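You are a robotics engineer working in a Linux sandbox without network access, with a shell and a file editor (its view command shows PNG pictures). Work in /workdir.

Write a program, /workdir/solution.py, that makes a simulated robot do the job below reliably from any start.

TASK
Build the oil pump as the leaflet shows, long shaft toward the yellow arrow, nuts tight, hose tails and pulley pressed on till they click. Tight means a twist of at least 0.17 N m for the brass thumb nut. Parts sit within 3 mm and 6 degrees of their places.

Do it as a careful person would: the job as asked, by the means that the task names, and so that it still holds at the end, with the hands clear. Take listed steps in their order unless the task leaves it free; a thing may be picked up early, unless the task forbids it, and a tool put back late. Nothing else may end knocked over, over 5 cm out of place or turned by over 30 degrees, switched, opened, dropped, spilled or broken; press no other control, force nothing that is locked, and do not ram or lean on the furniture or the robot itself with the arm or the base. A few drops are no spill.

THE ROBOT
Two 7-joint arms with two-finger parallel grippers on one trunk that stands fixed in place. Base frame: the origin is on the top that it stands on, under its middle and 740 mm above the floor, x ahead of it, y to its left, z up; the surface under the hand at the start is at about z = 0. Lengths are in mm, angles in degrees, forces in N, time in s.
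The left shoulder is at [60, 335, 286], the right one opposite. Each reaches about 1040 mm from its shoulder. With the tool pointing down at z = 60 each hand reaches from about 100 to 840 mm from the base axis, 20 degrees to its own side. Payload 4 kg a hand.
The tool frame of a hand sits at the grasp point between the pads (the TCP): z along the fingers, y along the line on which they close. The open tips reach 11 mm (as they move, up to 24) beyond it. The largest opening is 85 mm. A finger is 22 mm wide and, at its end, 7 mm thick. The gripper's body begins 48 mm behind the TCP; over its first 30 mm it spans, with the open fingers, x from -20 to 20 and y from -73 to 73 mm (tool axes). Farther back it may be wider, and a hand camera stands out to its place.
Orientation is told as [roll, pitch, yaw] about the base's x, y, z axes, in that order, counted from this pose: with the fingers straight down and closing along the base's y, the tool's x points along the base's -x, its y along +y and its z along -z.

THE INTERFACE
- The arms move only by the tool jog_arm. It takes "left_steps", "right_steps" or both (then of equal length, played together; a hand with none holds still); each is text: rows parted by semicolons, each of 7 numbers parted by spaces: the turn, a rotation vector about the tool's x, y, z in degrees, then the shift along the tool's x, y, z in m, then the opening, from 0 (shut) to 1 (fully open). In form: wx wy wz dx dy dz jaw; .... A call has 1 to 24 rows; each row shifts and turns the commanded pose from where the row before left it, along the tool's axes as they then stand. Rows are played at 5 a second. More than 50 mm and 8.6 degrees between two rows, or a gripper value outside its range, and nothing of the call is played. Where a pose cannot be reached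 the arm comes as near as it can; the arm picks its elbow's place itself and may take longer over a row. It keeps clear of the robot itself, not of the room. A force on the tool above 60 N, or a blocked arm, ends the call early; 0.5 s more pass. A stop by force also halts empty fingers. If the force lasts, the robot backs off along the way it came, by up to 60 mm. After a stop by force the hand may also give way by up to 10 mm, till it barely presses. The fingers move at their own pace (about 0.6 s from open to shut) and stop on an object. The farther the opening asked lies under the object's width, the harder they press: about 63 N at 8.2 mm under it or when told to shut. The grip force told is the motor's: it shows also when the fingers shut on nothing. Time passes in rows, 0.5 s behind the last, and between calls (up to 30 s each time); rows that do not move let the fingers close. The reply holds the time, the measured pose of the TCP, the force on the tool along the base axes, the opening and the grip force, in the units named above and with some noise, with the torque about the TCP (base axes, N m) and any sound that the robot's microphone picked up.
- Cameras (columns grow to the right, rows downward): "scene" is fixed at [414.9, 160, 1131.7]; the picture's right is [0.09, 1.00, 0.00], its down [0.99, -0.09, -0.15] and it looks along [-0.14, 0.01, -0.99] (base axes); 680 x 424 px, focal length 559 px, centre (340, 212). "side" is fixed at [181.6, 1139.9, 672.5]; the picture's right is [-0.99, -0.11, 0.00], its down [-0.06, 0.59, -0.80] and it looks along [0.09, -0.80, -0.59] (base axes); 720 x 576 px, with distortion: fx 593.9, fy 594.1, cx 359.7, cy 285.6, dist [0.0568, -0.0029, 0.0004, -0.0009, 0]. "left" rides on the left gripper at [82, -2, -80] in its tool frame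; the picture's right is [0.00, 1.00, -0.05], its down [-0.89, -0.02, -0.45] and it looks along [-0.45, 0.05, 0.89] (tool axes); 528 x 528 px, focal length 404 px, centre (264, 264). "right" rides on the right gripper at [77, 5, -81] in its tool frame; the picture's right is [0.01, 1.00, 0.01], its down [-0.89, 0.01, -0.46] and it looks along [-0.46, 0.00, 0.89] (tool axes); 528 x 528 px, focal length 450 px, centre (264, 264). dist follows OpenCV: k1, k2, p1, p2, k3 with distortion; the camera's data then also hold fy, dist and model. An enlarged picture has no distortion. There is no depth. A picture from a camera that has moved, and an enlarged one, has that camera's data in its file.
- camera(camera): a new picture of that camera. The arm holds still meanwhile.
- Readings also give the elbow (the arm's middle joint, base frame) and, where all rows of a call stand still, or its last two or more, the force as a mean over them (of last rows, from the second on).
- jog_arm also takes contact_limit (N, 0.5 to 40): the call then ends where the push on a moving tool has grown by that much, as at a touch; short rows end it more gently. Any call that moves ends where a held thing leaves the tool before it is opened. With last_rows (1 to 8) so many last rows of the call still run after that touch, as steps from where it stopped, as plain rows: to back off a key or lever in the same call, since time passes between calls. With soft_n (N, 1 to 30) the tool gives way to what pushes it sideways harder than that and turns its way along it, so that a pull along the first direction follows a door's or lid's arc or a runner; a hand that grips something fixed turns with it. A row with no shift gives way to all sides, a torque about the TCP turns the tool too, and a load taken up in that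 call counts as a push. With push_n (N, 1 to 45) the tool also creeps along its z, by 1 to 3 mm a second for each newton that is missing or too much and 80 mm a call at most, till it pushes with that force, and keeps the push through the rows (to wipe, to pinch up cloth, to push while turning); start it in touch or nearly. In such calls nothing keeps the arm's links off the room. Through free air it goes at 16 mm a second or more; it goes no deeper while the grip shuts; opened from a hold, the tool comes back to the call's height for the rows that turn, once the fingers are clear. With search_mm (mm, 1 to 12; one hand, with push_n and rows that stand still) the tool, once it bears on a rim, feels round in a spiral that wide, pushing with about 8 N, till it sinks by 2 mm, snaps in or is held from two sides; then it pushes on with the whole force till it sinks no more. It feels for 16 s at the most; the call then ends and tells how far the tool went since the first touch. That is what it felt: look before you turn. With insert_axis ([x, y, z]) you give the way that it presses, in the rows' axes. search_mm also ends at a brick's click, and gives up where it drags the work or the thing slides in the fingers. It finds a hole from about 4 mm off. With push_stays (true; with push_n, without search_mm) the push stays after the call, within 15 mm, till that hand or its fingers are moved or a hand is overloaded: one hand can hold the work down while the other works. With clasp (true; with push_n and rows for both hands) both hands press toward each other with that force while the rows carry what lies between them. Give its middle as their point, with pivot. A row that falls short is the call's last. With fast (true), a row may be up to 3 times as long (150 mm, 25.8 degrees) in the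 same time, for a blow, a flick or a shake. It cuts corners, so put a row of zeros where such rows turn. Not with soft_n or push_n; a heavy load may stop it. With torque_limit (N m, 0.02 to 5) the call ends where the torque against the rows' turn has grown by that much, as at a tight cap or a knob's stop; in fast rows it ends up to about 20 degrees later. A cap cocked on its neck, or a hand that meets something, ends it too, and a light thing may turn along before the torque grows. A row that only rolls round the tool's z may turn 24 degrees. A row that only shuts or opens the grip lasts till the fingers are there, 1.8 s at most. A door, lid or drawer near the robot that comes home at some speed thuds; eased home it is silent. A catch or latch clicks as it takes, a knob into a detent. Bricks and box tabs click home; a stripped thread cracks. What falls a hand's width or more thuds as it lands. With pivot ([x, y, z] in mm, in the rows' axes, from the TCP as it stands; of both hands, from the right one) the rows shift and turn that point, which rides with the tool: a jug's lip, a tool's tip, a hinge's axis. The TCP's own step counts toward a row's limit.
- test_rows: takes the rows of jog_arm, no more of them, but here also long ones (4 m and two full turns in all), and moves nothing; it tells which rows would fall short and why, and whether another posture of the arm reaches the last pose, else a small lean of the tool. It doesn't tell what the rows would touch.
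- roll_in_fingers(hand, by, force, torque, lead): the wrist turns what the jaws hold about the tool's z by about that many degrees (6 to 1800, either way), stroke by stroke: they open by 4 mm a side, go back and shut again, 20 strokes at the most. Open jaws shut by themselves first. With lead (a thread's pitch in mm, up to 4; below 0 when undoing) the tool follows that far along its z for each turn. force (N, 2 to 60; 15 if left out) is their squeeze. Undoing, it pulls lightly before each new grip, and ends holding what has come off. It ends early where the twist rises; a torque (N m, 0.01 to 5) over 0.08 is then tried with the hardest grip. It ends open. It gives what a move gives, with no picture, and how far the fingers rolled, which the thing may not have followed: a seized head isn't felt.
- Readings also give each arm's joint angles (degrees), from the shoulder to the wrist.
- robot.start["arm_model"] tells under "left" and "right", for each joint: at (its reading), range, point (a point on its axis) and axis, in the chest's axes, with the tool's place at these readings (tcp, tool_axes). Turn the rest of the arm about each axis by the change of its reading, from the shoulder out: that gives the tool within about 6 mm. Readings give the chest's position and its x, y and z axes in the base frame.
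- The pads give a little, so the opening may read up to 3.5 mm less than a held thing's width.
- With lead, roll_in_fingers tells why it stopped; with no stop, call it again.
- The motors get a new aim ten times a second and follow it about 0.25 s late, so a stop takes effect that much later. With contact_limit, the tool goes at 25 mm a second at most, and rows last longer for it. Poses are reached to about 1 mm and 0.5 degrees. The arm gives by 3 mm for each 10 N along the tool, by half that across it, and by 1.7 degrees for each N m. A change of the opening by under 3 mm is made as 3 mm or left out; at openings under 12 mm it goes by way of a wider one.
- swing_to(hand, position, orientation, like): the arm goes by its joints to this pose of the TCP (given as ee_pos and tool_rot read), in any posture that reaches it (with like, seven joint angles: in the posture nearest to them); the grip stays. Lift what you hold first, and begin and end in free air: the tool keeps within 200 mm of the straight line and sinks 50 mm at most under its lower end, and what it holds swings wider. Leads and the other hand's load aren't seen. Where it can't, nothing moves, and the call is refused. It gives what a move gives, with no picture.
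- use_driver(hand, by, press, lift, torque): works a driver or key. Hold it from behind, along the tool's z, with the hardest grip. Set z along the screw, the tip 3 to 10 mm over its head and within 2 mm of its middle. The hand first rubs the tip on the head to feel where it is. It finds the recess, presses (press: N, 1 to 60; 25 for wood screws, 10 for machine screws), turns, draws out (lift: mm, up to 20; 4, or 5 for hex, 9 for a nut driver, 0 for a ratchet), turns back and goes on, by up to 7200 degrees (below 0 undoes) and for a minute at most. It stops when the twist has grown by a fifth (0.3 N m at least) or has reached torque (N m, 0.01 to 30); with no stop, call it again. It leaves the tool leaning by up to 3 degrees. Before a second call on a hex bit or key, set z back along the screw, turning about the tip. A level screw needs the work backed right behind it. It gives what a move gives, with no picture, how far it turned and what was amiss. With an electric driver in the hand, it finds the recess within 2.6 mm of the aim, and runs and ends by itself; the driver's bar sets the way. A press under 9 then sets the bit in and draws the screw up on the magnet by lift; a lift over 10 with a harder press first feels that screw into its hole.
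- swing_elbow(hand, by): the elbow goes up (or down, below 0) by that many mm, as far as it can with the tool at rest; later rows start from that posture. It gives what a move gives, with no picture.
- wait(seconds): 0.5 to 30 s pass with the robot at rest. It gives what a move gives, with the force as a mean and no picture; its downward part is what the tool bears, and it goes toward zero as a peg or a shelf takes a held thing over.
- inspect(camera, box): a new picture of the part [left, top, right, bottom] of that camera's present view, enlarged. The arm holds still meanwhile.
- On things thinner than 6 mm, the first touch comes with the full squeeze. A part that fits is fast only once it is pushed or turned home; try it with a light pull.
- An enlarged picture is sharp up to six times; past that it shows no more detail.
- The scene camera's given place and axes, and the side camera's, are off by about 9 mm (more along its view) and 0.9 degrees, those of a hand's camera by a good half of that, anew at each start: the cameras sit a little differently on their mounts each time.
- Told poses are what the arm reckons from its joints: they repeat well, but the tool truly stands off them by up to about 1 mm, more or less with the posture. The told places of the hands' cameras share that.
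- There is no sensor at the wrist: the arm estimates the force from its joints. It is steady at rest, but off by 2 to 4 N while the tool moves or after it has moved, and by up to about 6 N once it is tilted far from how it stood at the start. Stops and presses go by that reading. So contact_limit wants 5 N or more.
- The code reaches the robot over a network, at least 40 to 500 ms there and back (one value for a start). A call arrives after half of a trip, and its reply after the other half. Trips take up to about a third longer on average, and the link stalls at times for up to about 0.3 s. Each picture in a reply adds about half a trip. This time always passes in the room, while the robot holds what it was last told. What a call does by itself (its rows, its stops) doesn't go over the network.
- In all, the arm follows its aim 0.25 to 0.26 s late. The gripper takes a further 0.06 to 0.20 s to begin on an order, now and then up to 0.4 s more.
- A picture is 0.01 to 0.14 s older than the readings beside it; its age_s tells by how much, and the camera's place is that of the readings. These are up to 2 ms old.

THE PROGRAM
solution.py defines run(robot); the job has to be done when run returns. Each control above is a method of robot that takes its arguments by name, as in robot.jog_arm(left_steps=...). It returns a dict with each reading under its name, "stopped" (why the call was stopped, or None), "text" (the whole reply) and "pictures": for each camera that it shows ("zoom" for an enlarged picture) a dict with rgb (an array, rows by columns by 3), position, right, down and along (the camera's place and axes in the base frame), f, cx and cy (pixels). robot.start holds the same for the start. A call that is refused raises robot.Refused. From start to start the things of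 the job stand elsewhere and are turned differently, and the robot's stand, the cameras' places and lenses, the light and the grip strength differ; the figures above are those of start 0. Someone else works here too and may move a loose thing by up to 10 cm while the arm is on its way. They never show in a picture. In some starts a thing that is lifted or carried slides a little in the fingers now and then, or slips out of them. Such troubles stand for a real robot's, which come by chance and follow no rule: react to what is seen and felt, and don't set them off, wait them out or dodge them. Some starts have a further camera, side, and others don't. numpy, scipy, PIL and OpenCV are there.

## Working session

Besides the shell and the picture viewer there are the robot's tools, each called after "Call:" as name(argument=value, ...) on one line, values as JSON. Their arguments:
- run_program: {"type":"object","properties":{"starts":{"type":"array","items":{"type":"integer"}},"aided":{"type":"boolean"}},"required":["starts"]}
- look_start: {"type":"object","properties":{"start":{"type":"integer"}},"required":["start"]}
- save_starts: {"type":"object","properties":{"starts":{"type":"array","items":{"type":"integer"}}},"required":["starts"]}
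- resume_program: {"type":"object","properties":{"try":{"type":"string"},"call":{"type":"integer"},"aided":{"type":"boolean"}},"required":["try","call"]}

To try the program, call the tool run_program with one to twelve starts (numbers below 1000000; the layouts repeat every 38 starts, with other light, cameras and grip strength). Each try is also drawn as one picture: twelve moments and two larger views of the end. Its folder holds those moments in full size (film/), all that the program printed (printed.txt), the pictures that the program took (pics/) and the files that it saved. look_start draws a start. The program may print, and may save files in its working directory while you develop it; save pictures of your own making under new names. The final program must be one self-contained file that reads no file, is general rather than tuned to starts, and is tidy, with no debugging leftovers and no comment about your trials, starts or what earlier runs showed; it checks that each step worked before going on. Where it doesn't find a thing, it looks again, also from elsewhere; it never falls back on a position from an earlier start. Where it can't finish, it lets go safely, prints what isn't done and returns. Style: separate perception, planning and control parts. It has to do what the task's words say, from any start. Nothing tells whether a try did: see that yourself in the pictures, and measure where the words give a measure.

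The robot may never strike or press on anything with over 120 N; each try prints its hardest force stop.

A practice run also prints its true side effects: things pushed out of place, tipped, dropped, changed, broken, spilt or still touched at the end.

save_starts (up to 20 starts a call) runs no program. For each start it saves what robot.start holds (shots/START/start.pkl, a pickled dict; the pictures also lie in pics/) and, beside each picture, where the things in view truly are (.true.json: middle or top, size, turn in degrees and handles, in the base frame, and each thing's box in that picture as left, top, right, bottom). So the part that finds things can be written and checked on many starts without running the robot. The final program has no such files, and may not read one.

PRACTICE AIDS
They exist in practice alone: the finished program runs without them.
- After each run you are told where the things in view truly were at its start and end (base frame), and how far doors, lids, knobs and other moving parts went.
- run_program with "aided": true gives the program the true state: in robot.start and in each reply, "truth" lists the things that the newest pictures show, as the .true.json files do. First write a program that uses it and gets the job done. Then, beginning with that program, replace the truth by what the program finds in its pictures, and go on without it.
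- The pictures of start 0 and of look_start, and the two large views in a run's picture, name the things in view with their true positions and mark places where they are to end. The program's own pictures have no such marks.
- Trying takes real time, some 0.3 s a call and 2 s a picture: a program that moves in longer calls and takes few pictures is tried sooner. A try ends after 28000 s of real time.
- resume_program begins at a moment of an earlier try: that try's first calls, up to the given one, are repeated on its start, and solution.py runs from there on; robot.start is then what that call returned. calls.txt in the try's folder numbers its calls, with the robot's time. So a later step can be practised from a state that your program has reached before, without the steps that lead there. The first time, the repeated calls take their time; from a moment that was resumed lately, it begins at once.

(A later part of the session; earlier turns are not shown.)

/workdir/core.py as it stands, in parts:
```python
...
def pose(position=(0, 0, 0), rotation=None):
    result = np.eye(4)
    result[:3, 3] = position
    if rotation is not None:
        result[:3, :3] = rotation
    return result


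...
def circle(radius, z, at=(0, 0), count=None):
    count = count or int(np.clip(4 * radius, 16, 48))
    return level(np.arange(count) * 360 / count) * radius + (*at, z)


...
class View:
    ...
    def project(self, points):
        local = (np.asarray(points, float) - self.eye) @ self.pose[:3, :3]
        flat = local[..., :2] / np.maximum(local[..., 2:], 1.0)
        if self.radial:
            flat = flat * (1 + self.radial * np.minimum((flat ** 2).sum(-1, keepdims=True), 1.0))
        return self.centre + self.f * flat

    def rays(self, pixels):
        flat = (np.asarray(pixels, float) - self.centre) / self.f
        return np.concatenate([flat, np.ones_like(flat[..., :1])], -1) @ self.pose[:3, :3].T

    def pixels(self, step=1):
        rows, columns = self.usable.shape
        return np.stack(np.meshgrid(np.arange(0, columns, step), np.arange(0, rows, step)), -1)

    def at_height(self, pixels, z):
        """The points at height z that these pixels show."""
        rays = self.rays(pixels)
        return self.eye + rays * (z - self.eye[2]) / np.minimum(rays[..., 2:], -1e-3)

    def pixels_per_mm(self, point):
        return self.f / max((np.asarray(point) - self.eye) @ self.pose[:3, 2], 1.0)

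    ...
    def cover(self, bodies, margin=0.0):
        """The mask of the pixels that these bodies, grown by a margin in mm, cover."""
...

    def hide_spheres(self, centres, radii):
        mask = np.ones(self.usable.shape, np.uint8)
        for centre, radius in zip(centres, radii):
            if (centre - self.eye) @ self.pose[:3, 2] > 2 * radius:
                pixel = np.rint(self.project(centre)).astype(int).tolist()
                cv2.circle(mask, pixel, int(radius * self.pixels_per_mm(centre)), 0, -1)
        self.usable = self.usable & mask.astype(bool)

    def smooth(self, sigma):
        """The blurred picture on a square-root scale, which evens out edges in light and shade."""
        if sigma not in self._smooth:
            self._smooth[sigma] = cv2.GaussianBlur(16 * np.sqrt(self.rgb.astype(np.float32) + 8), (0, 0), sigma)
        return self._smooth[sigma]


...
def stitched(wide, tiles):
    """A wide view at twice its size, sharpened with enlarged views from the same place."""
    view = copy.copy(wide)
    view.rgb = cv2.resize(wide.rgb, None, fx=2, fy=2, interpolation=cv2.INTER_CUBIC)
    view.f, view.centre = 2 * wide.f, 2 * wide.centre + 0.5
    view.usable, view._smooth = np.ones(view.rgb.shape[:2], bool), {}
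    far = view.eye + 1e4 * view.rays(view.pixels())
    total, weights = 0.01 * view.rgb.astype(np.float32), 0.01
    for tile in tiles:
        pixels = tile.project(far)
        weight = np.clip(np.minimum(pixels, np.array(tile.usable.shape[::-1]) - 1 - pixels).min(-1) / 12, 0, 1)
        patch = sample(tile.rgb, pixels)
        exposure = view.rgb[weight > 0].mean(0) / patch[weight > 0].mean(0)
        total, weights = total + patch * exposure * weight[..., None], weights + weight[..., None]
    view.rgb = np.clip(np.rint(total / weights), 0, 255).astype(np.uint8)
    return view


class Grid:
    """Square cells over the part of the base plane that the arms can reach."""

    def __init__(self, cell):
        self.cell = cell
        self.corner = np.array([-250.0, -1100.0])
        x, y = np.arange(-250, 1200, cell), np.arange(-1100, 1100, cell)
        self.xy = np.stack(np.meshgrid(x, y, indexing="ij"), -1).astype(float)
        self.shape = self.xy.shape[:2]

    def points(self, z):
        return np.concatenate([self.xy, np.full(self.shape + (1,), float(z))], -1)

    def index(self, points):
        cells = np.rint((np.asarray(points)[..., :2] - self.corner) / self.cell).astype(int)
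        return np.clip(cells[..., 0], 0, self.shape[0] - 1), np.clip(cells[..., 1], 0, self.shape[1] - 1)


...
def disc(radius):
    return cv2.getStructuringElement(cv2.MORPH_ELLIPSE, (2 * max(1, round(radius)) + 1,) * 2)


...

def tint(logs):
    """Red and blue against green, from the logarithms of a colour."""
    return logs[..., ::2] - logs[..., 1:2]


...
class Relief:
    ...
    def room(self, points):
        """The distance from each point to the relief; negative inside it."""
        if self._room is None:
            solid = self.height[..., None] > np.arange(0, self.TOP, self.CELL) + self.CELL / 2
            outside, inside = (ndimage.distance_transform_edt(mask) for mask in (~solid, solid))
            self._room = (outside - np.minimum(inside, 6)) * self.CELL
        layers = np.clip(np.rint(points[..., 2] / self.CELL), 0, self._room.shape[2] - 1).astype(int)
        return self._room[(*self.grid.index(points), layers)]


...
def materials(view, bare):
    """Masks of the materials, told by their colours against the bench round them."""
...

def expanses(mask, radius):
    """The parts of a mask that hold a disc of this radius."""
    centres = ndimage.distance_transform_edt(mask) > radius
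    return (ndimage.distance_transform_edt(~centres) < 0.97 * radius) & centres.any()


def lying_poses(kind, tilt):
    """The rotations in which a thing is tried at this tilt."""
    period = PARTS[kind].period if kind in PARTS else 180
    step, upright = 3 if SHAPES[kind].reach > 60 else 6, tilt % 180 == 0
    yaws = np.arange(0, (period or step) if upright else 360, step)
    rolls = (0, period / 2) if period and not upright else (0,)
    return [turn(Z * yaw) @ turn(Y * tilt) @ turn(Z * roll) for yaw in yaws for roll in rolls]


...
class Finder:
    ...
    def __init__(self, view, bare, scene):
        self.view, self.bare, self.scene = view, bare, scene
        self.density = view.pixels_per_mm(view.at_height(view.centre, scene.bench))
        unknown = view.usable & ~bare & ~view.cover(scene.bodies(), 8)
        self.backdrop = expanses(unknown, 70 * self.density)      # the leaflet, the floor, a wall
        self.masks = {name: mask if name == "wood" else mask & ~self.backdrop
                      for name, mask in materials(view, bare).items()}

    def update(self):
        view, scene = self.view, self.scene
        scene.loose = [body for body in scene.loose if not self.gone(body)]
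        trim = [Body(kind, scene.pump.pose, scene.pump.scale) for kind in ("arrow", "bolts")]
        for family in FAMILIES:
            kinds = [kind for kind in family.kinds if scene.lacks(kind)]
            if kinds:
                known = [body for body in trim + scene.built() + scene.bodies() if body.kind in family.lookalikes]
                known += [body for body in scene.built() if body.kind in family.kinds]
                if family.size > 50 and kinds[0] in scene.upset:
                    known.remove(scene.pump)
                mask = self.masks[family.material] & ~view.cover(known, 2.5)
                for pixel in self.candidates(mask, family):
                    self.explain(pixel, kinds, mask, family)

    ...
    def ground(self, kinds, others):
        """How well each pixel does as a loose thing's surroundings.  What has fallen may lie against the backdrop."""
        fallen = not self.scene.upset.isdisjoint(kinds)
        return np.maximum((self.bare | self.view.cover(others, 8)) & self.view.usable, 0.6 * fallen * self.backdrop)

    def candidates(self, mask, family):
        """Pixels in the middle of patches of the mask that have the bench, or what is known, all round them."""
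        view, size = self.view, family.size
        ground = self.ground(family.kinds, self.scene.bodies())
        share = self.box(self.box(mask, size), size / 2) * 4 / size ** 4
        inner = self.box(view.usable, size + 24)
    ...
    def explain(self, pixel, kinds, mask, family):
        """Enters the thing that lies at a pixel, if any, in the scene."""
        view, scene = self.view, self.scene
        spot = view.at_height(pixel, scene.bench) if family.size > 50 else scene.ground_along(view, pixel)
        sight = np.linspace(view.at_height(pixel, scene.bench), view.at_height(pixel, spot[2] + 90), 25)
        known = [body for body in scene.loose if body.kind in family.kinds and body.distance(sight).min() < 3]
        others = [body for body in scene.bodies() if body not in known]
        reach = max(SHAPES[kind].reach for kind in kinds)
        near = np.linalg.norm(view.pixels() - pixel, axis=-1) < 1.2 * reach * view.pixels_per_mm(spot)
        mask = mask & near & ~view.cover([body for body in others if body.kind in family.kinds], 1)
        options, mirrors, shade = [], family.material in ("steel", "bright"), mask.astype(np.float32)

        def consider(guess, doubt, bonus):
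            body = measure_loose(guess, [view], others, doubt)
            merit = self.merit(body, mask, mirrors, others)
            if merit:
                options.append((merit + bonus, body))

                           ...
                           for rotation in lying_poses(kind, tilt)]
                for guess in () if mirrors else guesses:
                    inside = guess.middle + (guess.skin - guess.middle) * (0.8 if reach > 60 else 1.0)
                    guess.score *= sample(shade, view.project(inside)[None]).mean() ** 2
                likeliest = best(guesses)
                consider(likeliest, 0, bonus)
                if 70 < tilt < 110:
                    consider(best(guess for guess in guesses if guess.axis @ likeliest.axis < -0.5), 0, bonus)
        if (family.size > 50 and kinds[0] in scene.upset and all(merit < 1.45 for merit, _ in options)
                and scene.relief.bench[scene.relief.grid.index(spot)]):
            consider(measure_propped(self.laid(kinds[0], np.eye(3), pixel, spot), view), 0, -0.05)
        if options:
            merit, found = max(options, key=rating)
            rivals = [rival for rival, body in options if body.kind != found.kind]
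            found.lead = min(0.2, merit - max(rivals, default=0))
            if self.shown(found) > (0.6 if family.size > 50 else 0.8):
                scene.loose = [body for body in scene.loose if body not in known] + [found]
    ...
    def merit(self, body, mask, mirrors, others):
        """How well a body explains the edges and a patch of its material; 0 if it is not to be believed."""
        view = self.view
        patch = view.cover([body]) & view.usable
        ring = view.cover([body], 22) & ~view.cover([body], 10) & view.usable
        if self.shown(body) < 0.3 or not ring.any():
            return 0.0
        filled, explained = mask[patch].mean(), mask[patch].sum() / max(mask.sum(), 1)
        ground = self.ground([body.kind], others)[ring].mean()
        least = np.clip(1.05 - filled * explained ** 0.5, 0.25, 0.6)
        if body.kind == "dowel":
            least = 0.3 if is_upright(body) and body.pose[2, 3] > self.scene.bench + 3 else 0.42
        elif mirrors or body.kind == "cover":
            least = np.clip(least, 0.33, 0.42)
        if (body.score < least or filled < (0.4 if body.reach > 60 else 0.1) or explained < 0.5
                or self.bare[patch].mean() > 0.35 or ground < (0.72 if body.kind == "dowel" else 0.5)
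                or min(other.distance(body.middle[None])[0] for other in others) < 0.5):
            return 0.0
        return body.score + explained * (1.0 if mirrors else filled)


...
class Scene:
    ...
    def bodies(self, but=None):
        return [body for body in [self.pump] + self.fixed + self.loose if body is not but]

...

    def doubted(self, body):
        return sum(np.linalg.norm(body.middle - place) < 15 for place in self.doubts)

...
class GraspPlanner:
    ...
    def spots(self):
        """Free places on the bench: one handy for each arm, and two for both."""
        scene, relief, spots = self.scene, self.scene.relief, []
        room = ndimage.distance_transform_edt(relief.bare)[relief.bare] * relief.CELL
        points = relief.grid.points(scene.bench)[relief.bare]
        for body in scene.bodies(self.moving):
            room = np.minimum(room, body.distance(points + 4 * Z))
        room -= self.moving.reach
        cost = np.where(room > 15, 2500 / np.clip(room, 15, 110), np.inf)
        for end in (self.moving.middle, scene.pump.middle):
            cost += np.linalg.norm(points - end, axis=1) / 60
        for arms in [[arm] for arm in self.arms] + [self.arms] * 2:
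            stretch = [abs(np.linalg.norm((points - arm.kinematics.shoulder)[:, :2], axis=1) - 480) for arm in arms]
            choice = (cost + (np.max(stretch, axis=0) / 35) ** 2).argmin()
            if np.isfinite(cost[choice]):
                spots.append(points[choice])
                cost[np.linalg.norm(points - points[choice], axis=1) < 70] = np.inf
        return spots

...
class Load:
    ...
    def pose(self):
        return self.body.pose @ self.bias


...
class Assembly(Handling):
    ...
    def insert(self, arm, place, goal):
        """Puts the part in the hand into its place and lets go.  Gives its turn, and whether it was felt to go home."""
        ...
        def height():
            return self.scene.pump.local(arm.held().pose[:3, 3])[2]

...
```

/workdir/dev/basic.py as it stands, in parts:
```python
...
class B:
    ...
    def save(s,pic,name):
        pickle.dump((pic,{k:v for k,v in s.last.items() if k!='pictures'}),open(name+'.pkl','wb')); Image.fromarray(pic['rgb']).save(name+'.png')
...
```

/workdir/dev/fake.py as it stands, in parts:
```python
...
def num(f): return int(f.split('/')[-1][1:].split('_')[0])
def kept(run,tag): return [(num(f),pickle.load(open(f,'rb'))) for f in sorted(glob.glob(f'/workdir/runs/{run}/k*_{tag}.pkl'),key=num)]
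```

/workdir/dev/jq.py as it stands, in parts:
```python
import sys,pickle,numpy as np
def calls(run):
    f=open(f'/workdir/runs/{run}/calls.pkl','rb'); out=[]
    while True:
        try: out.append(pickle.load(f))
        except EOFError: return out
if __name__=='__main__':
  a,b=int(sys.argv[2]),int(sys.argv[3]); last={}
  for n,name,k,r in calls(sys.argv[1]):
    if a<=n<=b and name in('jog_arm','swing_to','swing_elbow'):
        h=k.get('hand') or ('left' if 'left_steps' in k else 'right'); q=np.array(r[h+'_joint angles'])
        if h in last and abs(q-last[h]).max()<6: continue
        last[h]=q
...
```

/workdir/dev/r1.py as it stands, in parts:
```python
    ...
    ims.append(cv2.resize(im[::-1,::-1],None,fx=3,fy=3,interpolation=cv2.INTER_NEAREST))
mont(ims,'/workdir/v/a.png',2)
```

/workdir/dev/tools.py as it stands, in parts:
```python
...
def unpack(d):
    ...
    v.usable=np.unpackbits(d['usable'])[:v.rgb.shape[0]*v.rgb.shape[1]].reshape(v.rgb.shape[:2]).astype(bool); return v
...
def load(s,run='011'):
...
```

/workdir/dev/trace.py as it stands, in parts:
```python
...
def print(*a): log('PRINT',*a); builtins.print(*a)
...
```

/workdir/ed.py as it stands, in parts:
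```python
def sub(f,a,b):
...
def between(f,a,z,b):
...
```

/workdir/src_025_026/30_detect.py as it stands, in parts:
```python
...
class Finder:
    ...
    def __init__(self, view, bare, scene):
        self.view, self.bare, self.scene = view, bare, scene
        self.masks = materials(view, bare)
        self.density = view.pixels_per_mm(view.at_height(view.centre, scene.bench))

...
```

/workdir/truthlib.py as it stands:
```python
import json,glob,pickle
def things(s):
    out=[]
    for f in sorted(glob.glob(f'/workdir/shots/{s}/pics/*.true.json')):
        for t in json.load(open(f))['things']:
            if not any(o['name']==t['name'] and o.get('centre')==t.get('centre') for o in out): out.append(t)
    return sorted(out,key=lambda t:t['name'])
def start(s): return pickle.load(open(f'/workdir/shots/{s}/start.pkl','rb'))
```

Call:
run_program(starts=[1141,1143,1144,1146,1147,1148,1149,1150,1152,1153,1158,1159])

```text
start 1141: the program ran to its end; ended at 1726 s after 712 calls; force stops 0; side effects: none; picture: runs/027_start1141/film.png
truly, at the start (base frame, mm): gear case middle [518.0, 339.0, 5.0], turned 137.0 degrees; pump cover middle [189.0, 490.0, 8.0], turned 35.0 degrees; long shaft gear middle [265.0, -326.0, 36.0], turned 128.0 degrees; short shaft gear middle [380.0, -342.0, 17.0], turned -168.0 degrees; bronze bush middle [153.0, -259.0, 2.0], turned -65.0 degrees; dowel pin middle [345.0, -171.0, 21.0], turned -88.0 degrees; bronze bush middle [211.0, -201.0, 2.0], turned -2.0 degrees; dowel pin middle [349.0, -213.0, 21.0], turned -42.0 degrees; hose tail middle [183.0, 35.0, 3.0], turned -59.0 degrees; hose tail middle [461.0, -129.0, 3.0], turned 90.0 degrees; brass thumb nut middle [422.0, 84.0, 5.0], turned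 -144.0 degrees; brass thumb nut middle [253.0, 160.0, 5.0], turned -177.0 degrees; brass thumb nut middle [208.0, 156.0, 5.0], turned -131.0 degrees; brass thumb nut middle [377.0, 380.0, 5.0], turned -5.0 degrees; belt pulley middle [151.0, -86.0, 3.0], turned 58.0 degrees; jerrycan cap middle [534.0, -462.0, 186.0], turned -111.0 degrees
truly, at the end (base frame, mm): gear case middle [320.0, 99.0, 37.0], turned 84.0 degrees; pump cover middle [319.0, 99.0, 59.0], turned -96.0 degrees; long shaft gear middle [321.0, 116.0, 56.0], turned 170.0 degrees; short shaft gear middle [318.0, 82.0, 37.0], turned -163.0 degrees; bronze bush middle [318.0, 82.0, 21.0], turned -153.0 degrees; dowel pin middle [325.0, 148.0, 34.0], turned 11.0 degrees; bronze bush middle [321.0, 116.0, 21.0], turned -7.0 degrees; dowel pin middle [315.0, 50.0, 34.0], turned -108.0 degrees; hose tail middle [289.0, 102.0, 69.0], turned -141.0 degrees; hose tail middle [349.0, 96.0, 69.0], turned 54.0 degrees; brass thumb nut middle [293.0, 149.0, 66.0], turned 50.0 degrees; brass thumb nut middle [283.0, 56.0, 66.0], turned 31.0 degrees; brass thumb nut middle [356.0, 143.0, 66.0], turned -127.0 degrees; brass thumb nut middle [347.0, 49.0, 66.0], turned -144.0 degrees; belt pulley middle [321.0, 116.0, 93.0], turned -66.0 degrees; jerrycan cap middle [534.0, -462.0, 186.0], turned -111.0 degrees
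Trying again: the brass thumb nut slipped out of the fingers.
Trying again: the belt pulley slipped out of the fingers.
The oil pump is built.

start 1143: the simulator could not run this start; take another

start 1144: the program ran to its end; ended at 1555 s after 645 calls; force stops 0; side effects: none; picture: runs/027_start1144/film.png
truly, at the start (base frame, mm): gear case middle [251.0, 408.0, 9.0], turned -106.0 degrees; pump cover middle [578.0, 235.0, 12.0], turned -35.0 degrees; long shaft gear middle [302.0, -102.0, 41.0], turned -95.0 degrees; short shaft gear middle [172.0, -294.0, 22.0], turned -98.0 degrees; bronze bush middle [442.0, -46.0, 6.0], turned 124.0 degrees; dowel pin middle [259.0, -296.0, 25.0], turned -97.0 degrees; bronze bush middle [396.0, -199.0, 6.0], turned -12.0 degrees; dowel pin middle [254.0, -339.0, 25.0], turned -97.0 degrees; hose tail middle [162.0, -147.0, 7.0], turned 138.0 degrees; hose tail middle [427.0, -330.0, 7.0], turned 161.0 degrees; brass thumb nut middle [417.0, 452.0, 9.0], turned 162.0 degrees; brass thumb nut middle [426.0, 129.0, 9.0], turned 92.0 degrees; brass thumb nut middle [268.0, 235.0, 9.0], turned -17.0 degrees; brass thumb nut middle [187.0, 81.0, 9.0], turned 16.0 degrees; belt pulley middle [417.0, -137.0, 7.0], turned 8.0 degrees; oil pump leaflet middle [610.0, -101.0, 141.0], turned -94.0 degrees
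truly, at the end (base frame, mm): gear case middle [314.0, 12.0, 42.0], turned -94.0 degrees; pump cover middle [314.0, 11.0, 65.0], turned -94.0 degrees; long shaft gear middle [315.0, 29.0, 61.0], turned -99.0 degrees; short shaft gear middle [312.0, -6.0, 42.0], turned -179.0 degrees; bronze bush middle [313.0, -6.0, 25.0], turned -152.0 degrees; dowel pin middle [317.0, 62.0, 39.0], turned -86.0 degrees; bronze bush middle [315.0, 29.0, 25.0], turned -33.0 degrees; dowel pin middle [310.0, -39.0, 39.0], turned -71.0 degrees; hose tail middle [345.0, 9.0, 75.0], turned -64.0 degrees; hose tail middle [283.0, 13.0, 75.0], turned -154.0 degrees; brass thumb nut middle [343.0, -39.0, 72.0], turned 132.0 degrees; brass thumb nut middle [284.0, 62.0, 72.0], turned -151.0 degrees; brass thumb nut middle [278.0, -35.0, 72.0], turned -26.0 degrees; brass thumb nut middle [350.0, 57.0, 72.0], turned 56.0 degrees; belt pulley middle [315.0, 29.0, 99.0], turned -116.0 degrees; small jerrycan middle [625.0, -591.0, 109.0], turned -74.0 degrees
Trying again: the bronze bush was not gripped.
The oil pump is built.

start 1146: the simulator could not run this start; take another

start 1147: the simulator could not run this start; take another

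start 1148: the simulator could not run this start; take another

start 1149: the simulator could not run this start; take another

start 1150: the program ran to its end; ended at 1769 s after 695 calls; force stops 0; side effects: none; picture: runs/027_start1150/film.png
truly, at the start (base frame, mm): gear case middle [207.0, 719.0, 1.0], turned 98.0 degrees; pump cover middle [260.0, 501.0, 3.0], turned -68.0 degrees; long shaft gear middle [87.0, 242.0, 33.0], turned 13.0 degrees; short shaft gear middle [86.0, 73.0, 13.0], turned -162.0 degrees; bronze bush middle [378.0, 269.0, -3.0], turned 120.0 degrees; dowel pin middle [237.0, -51.0, 17.0], turned -90.0 degrees; bronze bush middle [352.0, -112.0, -3.0], turned 100.0 degrees; dowel pin middle [237.0, -96.0, 17.0], turned -90.0 degrees; hose tail middle [92.0, -68.0, -1.0], turned -88.0 degrees; hose tail middle [376.0, 136.0, -1.0], turned -61.0 degrees; brass thumb nut middle [18.0, 465.0, 1.0], turned -143.0 degrees; brass thumb nut middle [434.0, 542.0, 1.0], turned -2.0 degrees; brass thumb nut middle [331.0, 648.0, 1.0], turned 134.0 degrees; brass thumb nut middle [368.0, 332.0, 1.0], turned 144.0 degrees; belt pulley middle [404.0, 32.0, -2.0], turned 145.0 degrees; parts block middle [261.0, -6.0, -1.0], turned -90.0 degrees
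truly, at the end (base frame, mm): gear case middle [269.0, 249.0, 34.0], turned -88.0 degrees; pump cover middle [269.0, 248.0, 57.0], turned -88.0 degrees; long shaft gear middle [268.0, 266.0, 54.0], turned 75.0 degrees; short shaft gear middle [270.0, 231.0, 34.0], turned -124.0 degrees; bronze bush middle [268.0, 266.0, 17.0], turned -103.0 degrees; dowel pin middle [267.0, 300.0, 31.0], turned 2.0 degrees; dowel pin middle [271.0, 197.0, 31.0], turned -13.0 degrees; hose tail middle [301.0, 249.0, 67.0], turned -103.0 degrees; hose tail middle [238.0, 247.0, 67.0], turned -43.0 degrees; brass thumb nut middle [237.0, 198.0, 65.0], turned 164.0 degrees; brass thumb nut middle [305.0, 200.0, 65.0], turned -127.0 degrees; brass thumb nut middle [234.0, 297.0, 65.0], turned 32.0 degrees; brass thumb nut middle [301.0, 299.0, 65.0], turned -13.0 degrees; belt pulley middle [268.0, 266.0, 93.0], turned 117.0 degrees; jerrycan cap middle [606.0, -332.0, 180.0], turned -68.0 degrees; small jerrycan middle [641.0, -318.0, 100.0], turned -68.0 degrees
Trying again: the pump cover had been mistaken.
Trying again: the brass thumb nut was not gripped.
The oil pump is built.

start 1152: the simulator could not run this start; take another

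start 1153: the simulator could not run this start; take another

start 1158: the program ran to its end; ended at 2099 s after 725 calls; force stops 0; side effects: none; picture: runs/027_start1158/film.png
truly, at the start (base frame, mm): gear case middle [353.0, -232.0, 1.0], turned 44.0 degrees; pump cover middle [162.0, 138.0, 4.0], turned 141.0 degrees; long shaft gear middle [662.0, -180.0, 33.0], turned 83.0 degrees; short shaft gear middle [565.0, -11.0, 14.0], turned 124.0 degrees; bronze bush middle [487.0, 87.0, -2.0], turned 155.0 degrees; dowel pin middle [767.0, -121.0, 17.0], turned -6.0 degrees; bronze bush middle [768.0, -283.0, -2.0], turned -9.0 degrees; dowel pin middle [809.0, -126.0, 17.0], turned -6.0 degrees; hose tail middle [699.0, 70.0, 0.0], turned 72.0 degrees; hose tail middle [455.0, -218.0, 0.0], turned 73.0 degrees; brass thumb nut middle [268.0, -78.0, 2.0], turned 109.0 degrees; brass thumb nut middle [269.0, 72.0, 2.0], turned -67.0 degrees; brass thumb nut middle [50.0, -115.0, 2.0], turned 158.0 degrees; brass thumb nut middle [221.0, -224.0, 2.0], turned 127.0 degrees; belt pulley middle [865.0, -310.0, -1.0], turned -46.0 degrees; oil pump leaflet middle [526.0, 231.0, 119.0], turned -9.0 degrees
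truly, at the end (base frame, mm): gear case middle [476.0, -69.0, 34.0], turned 173.0 degrees; pump cover middle [476.0, -69.0, 55.0], turned -7.0 degrees; long shaft gear middle [458.0, -68.0, 52.0], turned 93.0 degrees; short shaft gear middle [493.0, -71.0, 33.0], turned 129.0 degrees; bronze bush middle [493.0, -71.0, 17.0], turned -176.0 degrees; dowel pin middle [427.0, -64.0, 31.0], turned 1.0 degrees; bronze bush middle [458.0, -68.0, 17.0], turned -11.0 degrees; dowel pin middle [524.0, -75.0, 31.0], turned 19.0 degrees; hose tail middle [479.0, -39.0, 65.0], turned 144.0 degrees; hose tail middle [472.0, -99.0, 65.0], turned -141.0 degrees; brass thumb nut middle [526.0, -43.0, 63.0], turned -178.0 degrees; brass thumb nut middle [425.0, -96.0, 63.0], turned 157.0 degrees; brass thumb nut middle [519.0, -107.0, 63.0], turned -96.0 degrees; brass thumb nut middle [432.0, -33.0, 63.0], turned -137.0 degrees; belt pulley middle [458.0, -68.0, 90.0], turned -81.0 degrees; oil pump leaflet middle [526.0, 231.0, 119.0], turned -9.0 degrees
Trying again: the pump cover had been mistaken.
The oil pump is built.

start 1159: the program ran to its end; ended at 1730 s after 686 calls; force stops 0; side effects: none; picture: runs/027_start1159/film.png
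truly, at the start (base frame, mm): gear case middle [227.0, 182.0, 2.0], turned 18.0 degrees; pump cover middle [441.0, -3.0, 5.0], turned 1.0 degrees; long shaft gear middle [306.0, -147.0, 41.0], turned 78.0 degrees; short shaft gear middle [197.0, -211.0, 14.0], turned 2.0 degrees; bronze bush middle [322.0, -295.0, 7.0], turned -46.0 degrees; dowel pin middle [268.0, -519.0, 18.0], turned -7.0 degrees; bronze bush middle [372.0, 128.0, -1.0], turned 101.0 degrees; dowel pin middle [259.0, -560.0, 18.0], turned 152.0 degrees; hose tail middle [290.0, 44.0, 1.0], turned -78.0 degrees; hose tail middle [181.0, -273.0, 1.0], turned 132.0 degrees; brass thumb nut middle [260.0, -291.0, 3.0], turned 44.0 degrees; brass thumb nut middle [469.0, -304.0, 3.0], turned -21.0 degrees; brass thumb nut middle [394.0, 196.0, 3.0], turned 105.0 degrees; brass thumb nut middle [398.0, -150.0, 3.0], turned -81.0 degrees; belt pulley middle [457.0, -426.0, 0.0], turned -109.0 degrees; oil pump leaflet middle [621.0, -282.0, 116.0], turned -88.0 degrees
truly, at the end (base frame, mm): gear case middle [329.0, -226.0, 34.0], turned 93.0 degrees; pump cover middle [329.0, -226.0, 56.0], turned -87.0 degrees; long shaft gear middle [329.0, -209.0, 53.0], turned 112.0 degrees; short shaft gear middle [330.0, -243.0, 34.0], turned -15.0 degrees; bronze bush middle [330.0, -242.0, 18.0], turned -11.0 degrees; dowel pin middle [332.0, -274.0, 31.0], turned 146.0 degrees; bronze bush middle [328.0, -209.0, 18.0], turned 107.0 degrees; dowel pin middle [327.0, -177.0, 31.0], turned -136.0 degrees; hose tail middle [299.0, -227.0, 66.0], turned 85.0 degrees; hose tail middle [359.0, -224.0, 66.0], turned 49.0 degrees; brass thumb nut middle [358.0, -177.0, 63.0], turned 31.0 degrees; brass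 thumb nut middle [300.0, -274.0, 63.0], turned -83.0 degrees; brass thumb nut middle [364.0, -270.0, 63.0], turned 30.0 degrees; brass thumb nut middle [295.0, -181.0, 63.0], turned -113.0 degrees; belt pulley middle [329.0, -209.0, 90.0], turned -16.0 degrees; parts block middle [300.0, -484.0, 1.0], turned -103.0 degrees
Trying again: the brass thumb nut was not gripped.
The oil pump is built.
```

```bash
cd /workdir; ls -d runs/027*; for d in runs/027*; do echo "== $d $(ls $d | wc -l) files $(du -sh $d | cut -f1)"; [ -f $d/log.txt ] && { grep ===== $d/log.txt | tail -1; tail -1 $d/log.txt | cut -c1-200; }; done; cat dev/t5.out dev/t5b.out; uptime; free -m
```

```text
runs/027_start1141
runs/027_start1143
runs/027_start1144
runs/027_start1146
runs/027_start1147
runs/027_start1148
runs/027_start1149
runs/027_start1150
runs/027_start1152
runs/027_start1153
runs/027_start1158
runs/027_start1159
== runs/027_start1141 199 files 97M
3060 #648 ===== pulley (18, 0)
3240 #712    jog_ r 3  t 1726.3 [439.7, -329.9, 369.3] [-0.2, 0.0, 100.0] F [0.6, -1.3, -1.2] M [0.27, 0.0, -0.05] o 0.0 69.8 q3 3.1  
== runs/027_start1143 10 files 21M
242 #61    jog_ l 3  t 136.8 [225.1, 550.6, 382.5] [-0.7, 18.5, 118.3] F [0.4, 0.2, -1.9] M [-0.1, 0.04, -0.08] o 85.3 0.1 q3 11.9  
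== runs/027_start1144 190 files 79M
2764 #614 ===== pulley (18, 0)
2901 #645    jog_ l 3  t 1555.0 [427.1, 428.4, 370.1] [0.2, 0.1, -164.9] F [-2.4, -3.1, -1.9] M [0.39, -0.47, 0.15] o 54.9 0.1 q3 4.4  
== runs/027_start1146 7 files 15M
122 #48    jog_ l 9  t 98.1 [264.0, 126.0, 374.2] [-1.7, 22.3, 178.6] F [-0.4, 0.3, -1.5] M [0.01, -0.12, -0.23] o 85.0 0.1 q3 -21.0  
== runs/027_start1147 9 files 16M
188 #53    jog_ l 8  t 106.0 [373.7, 259.5, 372.0] [-12.6, 7.0, 172.8] F [-1.3, -0.9, -1.1] M [0.28, -0.44, -0.19] o 85.2 0.0 q3 0.8  
== runs/027_start1148 11 files 21M
196 #63    jog_ r 15  t 123.0 [554.1, 195.2, 359.0] [-20.3, 14.7, -162.2] F [-0.5, -1.7, -1.0] M [0.07, -0.08, 0.09] o 85.3 0.1 q3 -14.9  
== runs/027_start1149 9 files 19M
190 #55    jog_ r 3  t 112.4 [296.7, -443.6, 384.5] [1.2, 16.1, 26.6] F [-0.6, 1.9, -0.5] M [-0.28, -0.19, -0.06] o 85.1 0.1 q3 0.1  
== runs/027_start1150 206 files 92M
3046 #665 ===== pulley (18, 0)
3130 #695    jog_ r 2  t 1768.7 [426.9, -230.1, 370.2] [0.4, -0.1, -165.1] F [-1.3, -0.3, 1.0] M [-0.1, -0.07, -0.12] o 55.2 0.1 q3 0.9  
== runs/027_start1152 10 files 19M
271 #63    jog_ r 15  t 132.8 [538.9, -341.9, 373.1] [3.9, 0.3, 179.9] F [0.5, 2.3, -1.1] M [-0.42, 0.2, 0.0] o 84.9 0.0 q3 10.0  
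== runs/027_start1153 11 files 19M
192 #62    jog_ r 3  t 124.8 [80.7, 37.2, 386.5] [2.0, 21.1, 0.1] F [0.2, -1.2, 0.0] M [-0.07, 0.02, -0.13] o 85.1 0.1 q3 -6.4  
== runs/027_start1158 207 files 97M
3503 #701 ===== pulley (18, 0)
3631 #725    jog_ r 16  t 2098.4 [350.7, -253.2, 370.5] [-0.1, -0.2, -164.8] F [0.4, 0.3, -0.9] M [-0.13, 0.2, 0.03] o 52.3 0.0 q3 6.5  
== runs/027_start1159 192 files 86M
3023 #658 ===== pulley (18, 0)
3091 #686    jog_ r 3  t 1729.6 [250.4, -658.5, 370.3] [-0.1, 0.0, 40.3] F [-0.3, -0.1, -0.4] M [0.07, -0.09, -0.01] o 53.2 0.2 q3 3.5  
274 views
274 views
60 72 + [] - [('cover', 508, 276, 12, 0, 0.68)]
60 170 + [] - [('dowel', 303, -14, 37, 90, 0.31)]
60 283 + [('dowel', 521, 148, 5, 90, 0.42)] - []
60 290 + [('dowel', 573, -242, 5, 90, 0.58)] - []
61 59 + [] - [('case', 606, -146, 8, 0, 0.38)]
65 51 + [] - [('cover', 262, 164, 3, 0, 0.64)]
1031 59 + [] - [('dowel', 713, -478, 23, 0, 0.57), ('dowel', 676, -455, 23, 0, 0.55)]
1056 161 + [('short gear', 509, -233, 12, 89, 0.43)] - []
1060 58 + [] - [('dowel', 818, -30, 18, 0, 0.63), ('dowel', 863, -27, 18, 0, 0.41)]
82 91 + [('bush', 534, 65, -4, 0, 0.68)] - []
82 100 + [('bush', 534, 66, -4, 0, 0.7)] - []
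82 114 + [('bush', 534, 65, -4, 0, 0.63)] - []
82 142 + [('bush', 534, 65, -4, 0, 0.66)] - []
82 163 + [('bush', 534, 65, -4, 0, 0.58)] - []
82 222 + [('hose tail', 532, 66, 10, 180, 0.58)] - []
82 229 + [('short gear', 546, 281, 10, 90, 0.44)] - []
82 236 + [('bush', 534, 65, -4, 0, 0.53)] - []
82 530 + [('long gear', 507, 115, 9, 91, 0.57)] - []
82 537 + [('long gear', 507, 116, 9, 91, 0.53)] - []
88 351 + [('case', 429, 96, 1, 0, 0.9)] - []
88 373 + [('case', 429, 96, 1, 0, 0.9)] - []
88 380 + [('case', 428, 96, 1, 0, 0.89)] - []
88 388 + [] - [('case', -89, -198, 60, 37, 0.37)]
88 1131 + [('nut', 511, 126, 3, 91, 0.61)] - []
91 231 + [] - [('dowel', 314, -108, 1, 90, 0.41)]
91 277 + [('dowel', 498, 86, 1, 90, 0.46)] - [('dowel', 368, 248, 1, 90, 0.43)]
91 290 + [] - [('dowel', 367, 246, 1, 90, 0.34)]
91 310 + [] - [('dowel', 501, 87, 1, 90, 0.42), ('dowel', 360, 244, 1, 90, 0.53)]
96 254 + [('bush', 506, -74, 5, 0, 0.66)] - []
99 270 + [('dowel', 525, -53, 4, 90, 0.6)] - []
99 277 + [('dowel', 524, -54, 4, 90, 0.65)] - [('dowel', 271, -97, 35, 90, 0.35)]
99 300 + [('dowel', 522, -55, 3, 90, 0.5)] - []
99 314 + [('dowel', 507, 207, 3, 90, 0.46)] - []
 00:28:35 up 16:46,  0 users,  load average: 0.10, 0.23, 1.42
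               total        used        free      shared  buff/cache   available
Mem:            3984         400        3548          13         306        3583
Swap:              0           0           0
```

```bash
cd /workdir; cd dev; export OMP_NUM_THREADS=1; cat > t8.py <<'E'
from fake import *
from PIL import Image
ims=[]
for a in sys.argv[1:]:
    s,n,x,y=a.split(','); f=glob.glob(f'/workdir/runs/02[4-9]_start{s}/k*{int(n):03d}_watch.pkl')+glob.glob(f'/workdir/runs/03*_start{s}/k*{int(n):03d}_watch.pkl'); d=pickle.load(open([g for g in f if num(g)==int(n)][0],'rb')); v=unpack(d['view']); p=np.array([float(x),float(y),5]); u=v.project(p); r=int(70*v.pixels_per_mm(p))
    im=cv2.resize(cv2.getRectSubPix(v.rgb,(2*r,2*r),tuple(u)),(220,220),interpolation=3); cv2.circle(im,(110,110),3,(255,0,0),-1); cv2.putText(im,f'{s}:{n}',(3,15),0,.5,(255,0,0)); ims.append(im)
while len(ims)%6: ims.append(0*im)
Image.fromarray(np.vstack([np.hstack(ims[i:i+6]) for i in range(0,len(ims),6)])).save('/workdir/v/a.png')
E
python3 t8.py 60,283,521,148 60,290,573,-242 61,59,606,-146 1056,161,509,-233 82,91,534,65 82,222,532,66 82,229,546,281 82,530,507,115 88,1131,511,126 91,277,498,86 96,254,506,-74 99,314,507,207; sed -n 1,62p ../src/25_fit.py
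```

```text
def visible_edges(body, view, others=()):
    """The body's edge samples, in its own frame, that this view should show."""
    rows = body.shape.outline(body.local(view.eye))
    points = body.world(rows[:, :3])
    across = np.linalg.norm(np.cross(rows[:, 3:] @ body.pose[:3, :3].T, unit(points - view.eye)), axis=1)
    seen = view.shows(view.project(points), 2) & (across > 0.3)
    sight = unit(body.middle - view.eye)
    for other in others:
        offset = other.middle - view.eye
        if seen.any() and np.linalg.norm(np.cross(offset, sight)) < other.reach + body.reach:
            seen[seen] = ~other.hides(points[seen], view.eye)
    return rows[seen]


def edge_pixels(body, view, rows):
    """Pixels and unit normals of edge samples."""
    pixels = view.project(body.world(rows[:, :3]))
    along = unit(view.project(body.world(rows[:, :3] + 0.2 * rows[:, 3:])) - pixels)
    return pixels, along[:, ::-1] * (1, -1)


def edges_across(view, pixels, normals, reach):
    """Offsets and strengths of the four clearest picture edges on each normal, within `reach` pixels."""
    step = 1.0 if reach < 16 else 2.0
    count = int(reach / step) + 2
    offsets = np.arange(-count, count + 1) * step
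    lines = pixels[:, None] + offsets[:, None] * normals[:, None]
    sideways = 1.5 * step * normals[:, None, ::-1] * (1, -1)
    image = view.smooth(0.8 * step)
    left, middle, right = (sample(image, lines + k * sideways) for k in (-1, 0, 1))
    profile = (left + middle + right) / 3
    slope = np.linalg.norm(profile[:, 2:] - profile[:, :-2], axis=-1) / 2
    before, here, after = slope[:, :-2], slope[:, 1:-1], slope[:, 2:]
    askew = np.linalg.norm(right - left, axis=-1)[:, 2:-2] / 3
    strength = np.where((here >= before) & (here > after), np.maximum(here - 1.2 * askew, 0), 0)
    place = offsets[2:-2] + step * 0.5 * (after - before) / np.maximum(2 * here - before - after, 1e-6)
    order = np.argsort(-strength, axis=1)[:, :4]
    strength = np.take_along_axis(strength, order, 1)
    return np.where(strength > 0, np.take_along_axis(place, order, 1), 1e3), strength


def clarity(strength):
    """How much an edge of this strength counts, from 0 to 1."""
    return strength ** 2 / (strength ** 2 + 3.5 ** 2)


def edge_support(body, view, others=(), tolerance=0.3):
    """The share of the body's expected edges that the picture has, and how many were expected."""
    rows = visible_edges(body, view, others)
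    if len(rows) < 6:
        return 0.0, len(rows)
    slack = max(1.0, tolerance * view.pixels_per_mm(body.middle))
    offsets, strength = edges_across(view, *edge_pixels(body, view, rows), 2 * slack)
    return float((clarity(strength) * np.exp(-0.5 * (offsets / slack) ** 4)).max(1).mean()), len(rows)


def fit_edges(arrange, spread, reaches, others=(), begin=None):
    """Finds the parameters at which model edges lie on picture edges.

    `arrange(parameters)` gives (body, view) pairs, `spread` is each parameter's expected
    size, and `reaches` are the search distances in mm of the successive rounds.
    """
```

View /workdir/v/a.png

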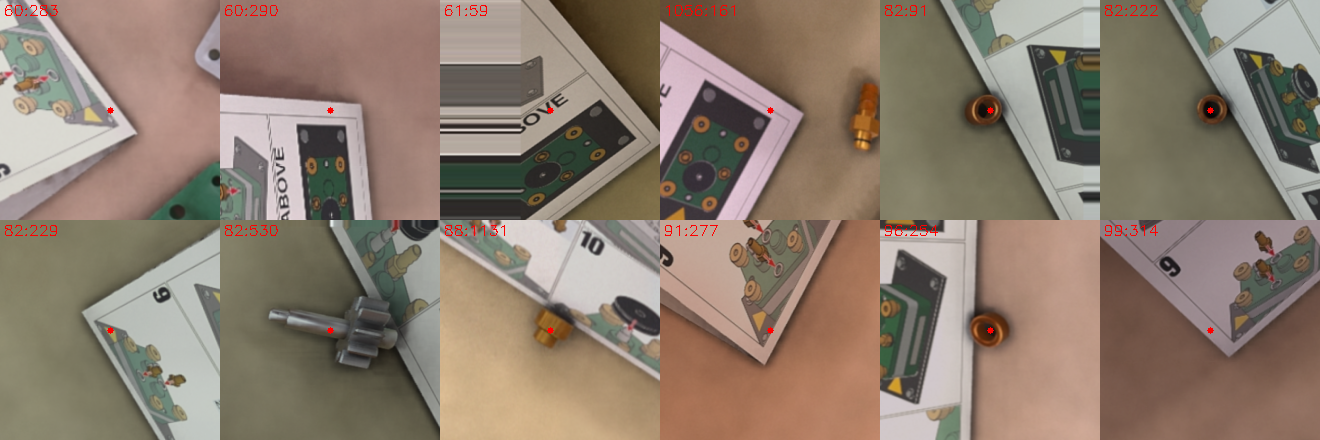

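```bash
cd /workdir; export OMP_NUM_THREADS=1; python3 - <<'E'
from ed import *
between('src/30_detect.py','def expanses(mask, radius):','def lying_poses','''def expanses(mask, radius):
    """The parts of a mask that hold a disc of this radius."""
    return depth_in(depth_in(mask) <= radius) < 0.97 * radius


''')
sub('src/22_bench.py','''def tint(logs):''','''def depth_in(mask):
    """Each pixel's distance from the nearest one outside the mask."""
    return cv2.distanceTransform(mask.astype(np.uint8), cv2.DIST_L2, cv2.DIST_MASK_PRECISE)


def tint(logs):''')
sub('src/50_plan.py','ndimage.distance_transform_edt(relief.bare)[relief.bare]','depth_in(relief.bare)[relief.bare]')
sub('src/30_detect.py','''        self.masks = {name: mask if name == "wood" else mask & ~self.backdrop
                      for name, mask in materials(view, bare).items()}
''','''        self.masks = materials(view, bare)
''')
sub('src/30_detect.py','''                if family.size > 50 and kinds[0] in scene.upset:
                    known.remove(scene.pump)
                mask = self.masks[family.material] & ~view.cover(known, 2.5)
''','''                if family.size > 50 and scene.any_upset(kinds):
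                    known.remove(scene.pump)
                mask = self.masks[family.material] & ~view.cover(known, 2.5)
                if family.material == "steel" or scene.any_upset(kinds):
                    mask &= ~self.backdrop
''')
sub('src/30_detect.py','''                for pixel in self.candidates(mask, family):''','''                for pixel in self.candidates(mask, self.ground(kinds, scene.bodies()), family):''')
sub('src/30_detect.py','''        fallen = not self.scene.upset.isdisjoint(kinds)
        return np.maximum((self.bare | self.view.cover(others, 8)) & self.view.usable, 0.6 * fallen * self.backdrop)

    def candidates(self, mask, family):
        """Pixels in the middle of patches of the mask that have the bench, or what is known, all round them."""
        view, size = self.view, family.size
        ground = self.ground(family.kinds, self.scene.bodies())
''','''        ground = ((self.bare | self.view.cover(others, 8)) & self.view.usable).astype(np.float32)
        if self.scene.any_upset(kinds):
            ground[self.backdrop] = 0.6
        return ground

    def candidates(self, mask, ground, family):
        """Pixels in the middle of patches of the mask that have ground all round them."""
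        view, size = self.view, family.size
''')
sub('src/30_detect.py','(family.size > 50 and kinds[0] in scene.upset and all','(family.size > 50 and scene.any_upset(kinds) and all')
sub('src/30_detect.py','''        if body.kind == "dowel":
            least = 0.3 if''','''        if self.backdrop[ring].mean() > 0.1 and ground < 0.95:
            least = 0.49
        elif body.kind == "dowel":
            least = 0.3 if''')
sub('src/50_plan.py','''    def doubted(self, body):''','''    def any_upset(self, kinds):
        return not self.upset.isdisjoint(kinds)

    def doubted(self, body):''')
between('src/20_view.py','    far = view.eye + 1e4','class Grid','''    size = view.usable.shape[::-1]
    total, weights = np.float32(0.01) * view.rgb, np.float32(0.01)
    for tile in tiles:
        corners = np.float32(list(itertools.product(*((0, side) for side in tile.usable.shape[::-1]))))
        warp = cv2.getPerspectiveTransform(corners, np.float32(view.project(view.eye + 1e4 * tile.rays(corners))))
        rim = np.minimum(depth_in(np.pad(tile.usable[1:-1, 1:-1], 1)) / 12, 1)
        weight, patch = (cv2.warpPerspective(layer, warp, size) for layer in (rim, tile.rgb))
        exposure = np.float32(view.rgb[weight > 0].mean(0) / patch[weight > 0].mean(0))
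        total += patch * exposure * weight[..., None]
        weights = weights + weight[..., None]
    view.rgb = cv2.convertScaleAbs(total / weights)
    return view


''')
sub('src/20_view.py','''            self._smooth[sigma] = cv2.GaussianBlur(16 * np.sqrt(self.rgb.astype(np.float32) + 8), (0, 0), sigma)
''','''            latest = list(self._smooth.items())[-1:]
            self._smooth = dict(latest)
            self._smooth[sigma] = cv2.GaussianBlur(16 * np.sqrt(self.rgb.astype(np.float32) + 8), (0, 0), sigma)
''')
sub('src/20_view.py','''            latest = list(self._smooth.items())[-1:]
            self._smooth = dict(latest)
''','''            self._smooth = dict(list(self._smooth.items())[-1:])      # keeps two at a time
''')
between('src/22_bench.py','''        """The distance from each point to the relief; negative inside it."""''','        layers = np.clip','''        """The distance from each point to the relief; negative inside it."""
        if self._room is None:
            solid = self.height[..., None] > np.arange(0, self.TOP, self.CELL) + self.CELL / 2
            outside, inside = (np.float32(ndimage.distance_transform_edt(mask)) for mask in (~solid, solid))
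            self._room = (outside - np.minimum(inside, 6)) * self.CELL
''')
sub('src/30_detect.py','''        near = np.linalg.norm(view.pixels() - pixel, axis=-1) < 1.2 * reach * view.pixels_per_mm(spot)
''','''        near = view.around(pixel, 1.2 * reach * view.pixels_per_mm(spot))
''')
between('src/20_view.py','    def pixels(self, step=1):','    def at_height','''    def around(self, pixel, radius):
        """The mask of a disc."""
        blank = np.zeros(self.usable.shape, np.uint8)
        return cv2.circle(blank, np.rint(pixel).astype(int).tolist(), int(radius), 1, -1).astype(bool)

''')
between('src/20_view.py','    def hide_spheres','    def smooth','''    def hide_spheres(self, centres, radii):
        for centre, radius in zip(centres, radii):
            if (centre - self.eye) @ self.pose[:3, 2] > 2 * radius:
                self.usable = self.usable & ~self.around(self.project(centre), radius * self.pixels_per_mm(centre))

''')
E
grep -n "\.pixels(" src/*.py; cp core.py /tmp/core_old.py; python3 build.py; cd dev; python3 t7.py; python3 - <<'E'
from fake import *
sys.path.insert(0,'/tmp'); import core_old as O
n,d=kept('027_start1144','watch')[0]; v=unpack(d['view'])
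def mk(C,rgb,f,c,p):
    w=C.__new__(C); w.rgb=rgb; w.f=f; w.centre=np.array(c,float); w.pose=w.told=p; w.radial=0.; w._smooth={}; w.usable=np.ones(rgb.shape[:2],bool); return w
R=[]
for C,S in ((View,stitched),(O.View,O.stitched)):
    wide=mk(C,cv2.resize(v.rgb,(528,528),interpolation=3),v.f/2,(v.centre-.5)/2,v.pose)
    tiles=[mk(C,v.rgb[b:b+576,a:a+576].copy(),v.f,v.centre-(a,b),v.pose) for a in(0,480) for b in(0,480)]
    R.append(S(wide,tiles).rgb.astype(int))
print(abs(R[0]-R[1]).max(),abs(R[0]-R[1]).mean(), expanses(np.zeros((99,99),bool),20).sum(), expanses(np.ones((99,99),bool),20).sum())
E
```

```text
import (96, 96)
restore/find_pump (132, 132) traced now/peak [5, 27]
load (133, 133) traced now/peak [10, 11]
stitched (186, 135) traced now/peak [11, 70]
bare (186, 146) traced now/peak [14, 64]
finder (186, 161) traced now/peak [21, 51]
update (212, 195) traced now/peak [47, 99]
carve (212, 195) traced now/peak [47, 51]
room (274, 195) traced now/peak [53, 130]
choose (274, 196) traced now/peak [53, 58]
1 2.690254820936639e-06 0 9801
```

```bash
cd /workdir/dev; export OMP_NUM_THREADS=1; python3 audit.py 027_start1141 027_start1144 027_start1150 027_start1158 027_start1159 | cut -c1-420; python3 t5.py new2 base
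```

```text
027_start1141 calls 712 Fmax 45 q3 38 snaps 2 nuts ['...........sT0.28T0.28', '...........sT0.28T0.28', '...........sT0.28T0.28', '...........sT0.28T0.28']
   odd [(355, 'stopped in row 6 (left hand): the held thing left the tool; the comman'), (659, 'stopped in row 9 (right hand): the held thing left the tool; the comma')]
   #356 brass thumb nut slipped out of the fingers. | #593 put down | #660 belt pulley slipped out of the fingers.
   felt ['-0.1', '0.0', '-0.0', '-0.2', '0.6'] low []
027_start1144 calls 645 Fmax 41 q3 40 snaps 3 nuts ['..........sT0.28T0.28', '..........sT0.28T0.28', '..........sT0.28T0.28', '..........sT0.28T0.28']
   odd []
   #81 bronze bush was not gripped. | #580 put down
   felt ['0.0', '0.0', '0.1', '-0.1'] low []
027_start1150 calls 695 Fmax 49 q3 40 snaps 3 nuts ['........sT0.28T0.28', '.........sT0.28T0.28', '.........sT0.28T0.28', '.........sT0.28T0.28']
   odd []
   #258 pump cover had been mistaken. | #283 put down | #494 put down | #516 brass thumb nut was not gripped. | #628 put down
   felt ['-0.0', '-0.2', '-0.2', '0.0'] low [(164, 'held True', 0.407)]
027_start1158 calls 725 Fmax 46 q3 41 snaps 3 nuts ['...........sT0.28xsT0.28T0.28', '...........sT0.28T0.28', '...........sT0.28T0.28', '...........sT0.28T0.28']
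   odd []
   #222 lowered False [-0.94 -0.53 2.66] | #280 pump cover had been mistaken. | #395 lowered False [-50.46 -33.74 39.01] | #613 put down | #662 put down
   felt ['0.0', '-0.1', '0.0', '-0.1'] low [(713, 'pump', 0.329), (724, 'pump', 0.385)]
027_start1159 calls 686 Fmax 34 q3 39 snaps 3 nuts ['.............sT0.28T0.28', '..........sT0.28T0.28', '...........sT0.28T0.28', '..........sT0.28T0.28']
   odd []
   #514 brass thumb nut was not gripped. | #620 put down | #639 REFUSED swing_to it found no way there; nothing
   felt ['-0.2', '-0.1', '-0.2', '-0.2'] low []
Still running in the background as job /tmp/bash_jobs.1000/11839584d453 (pid 31055).
```

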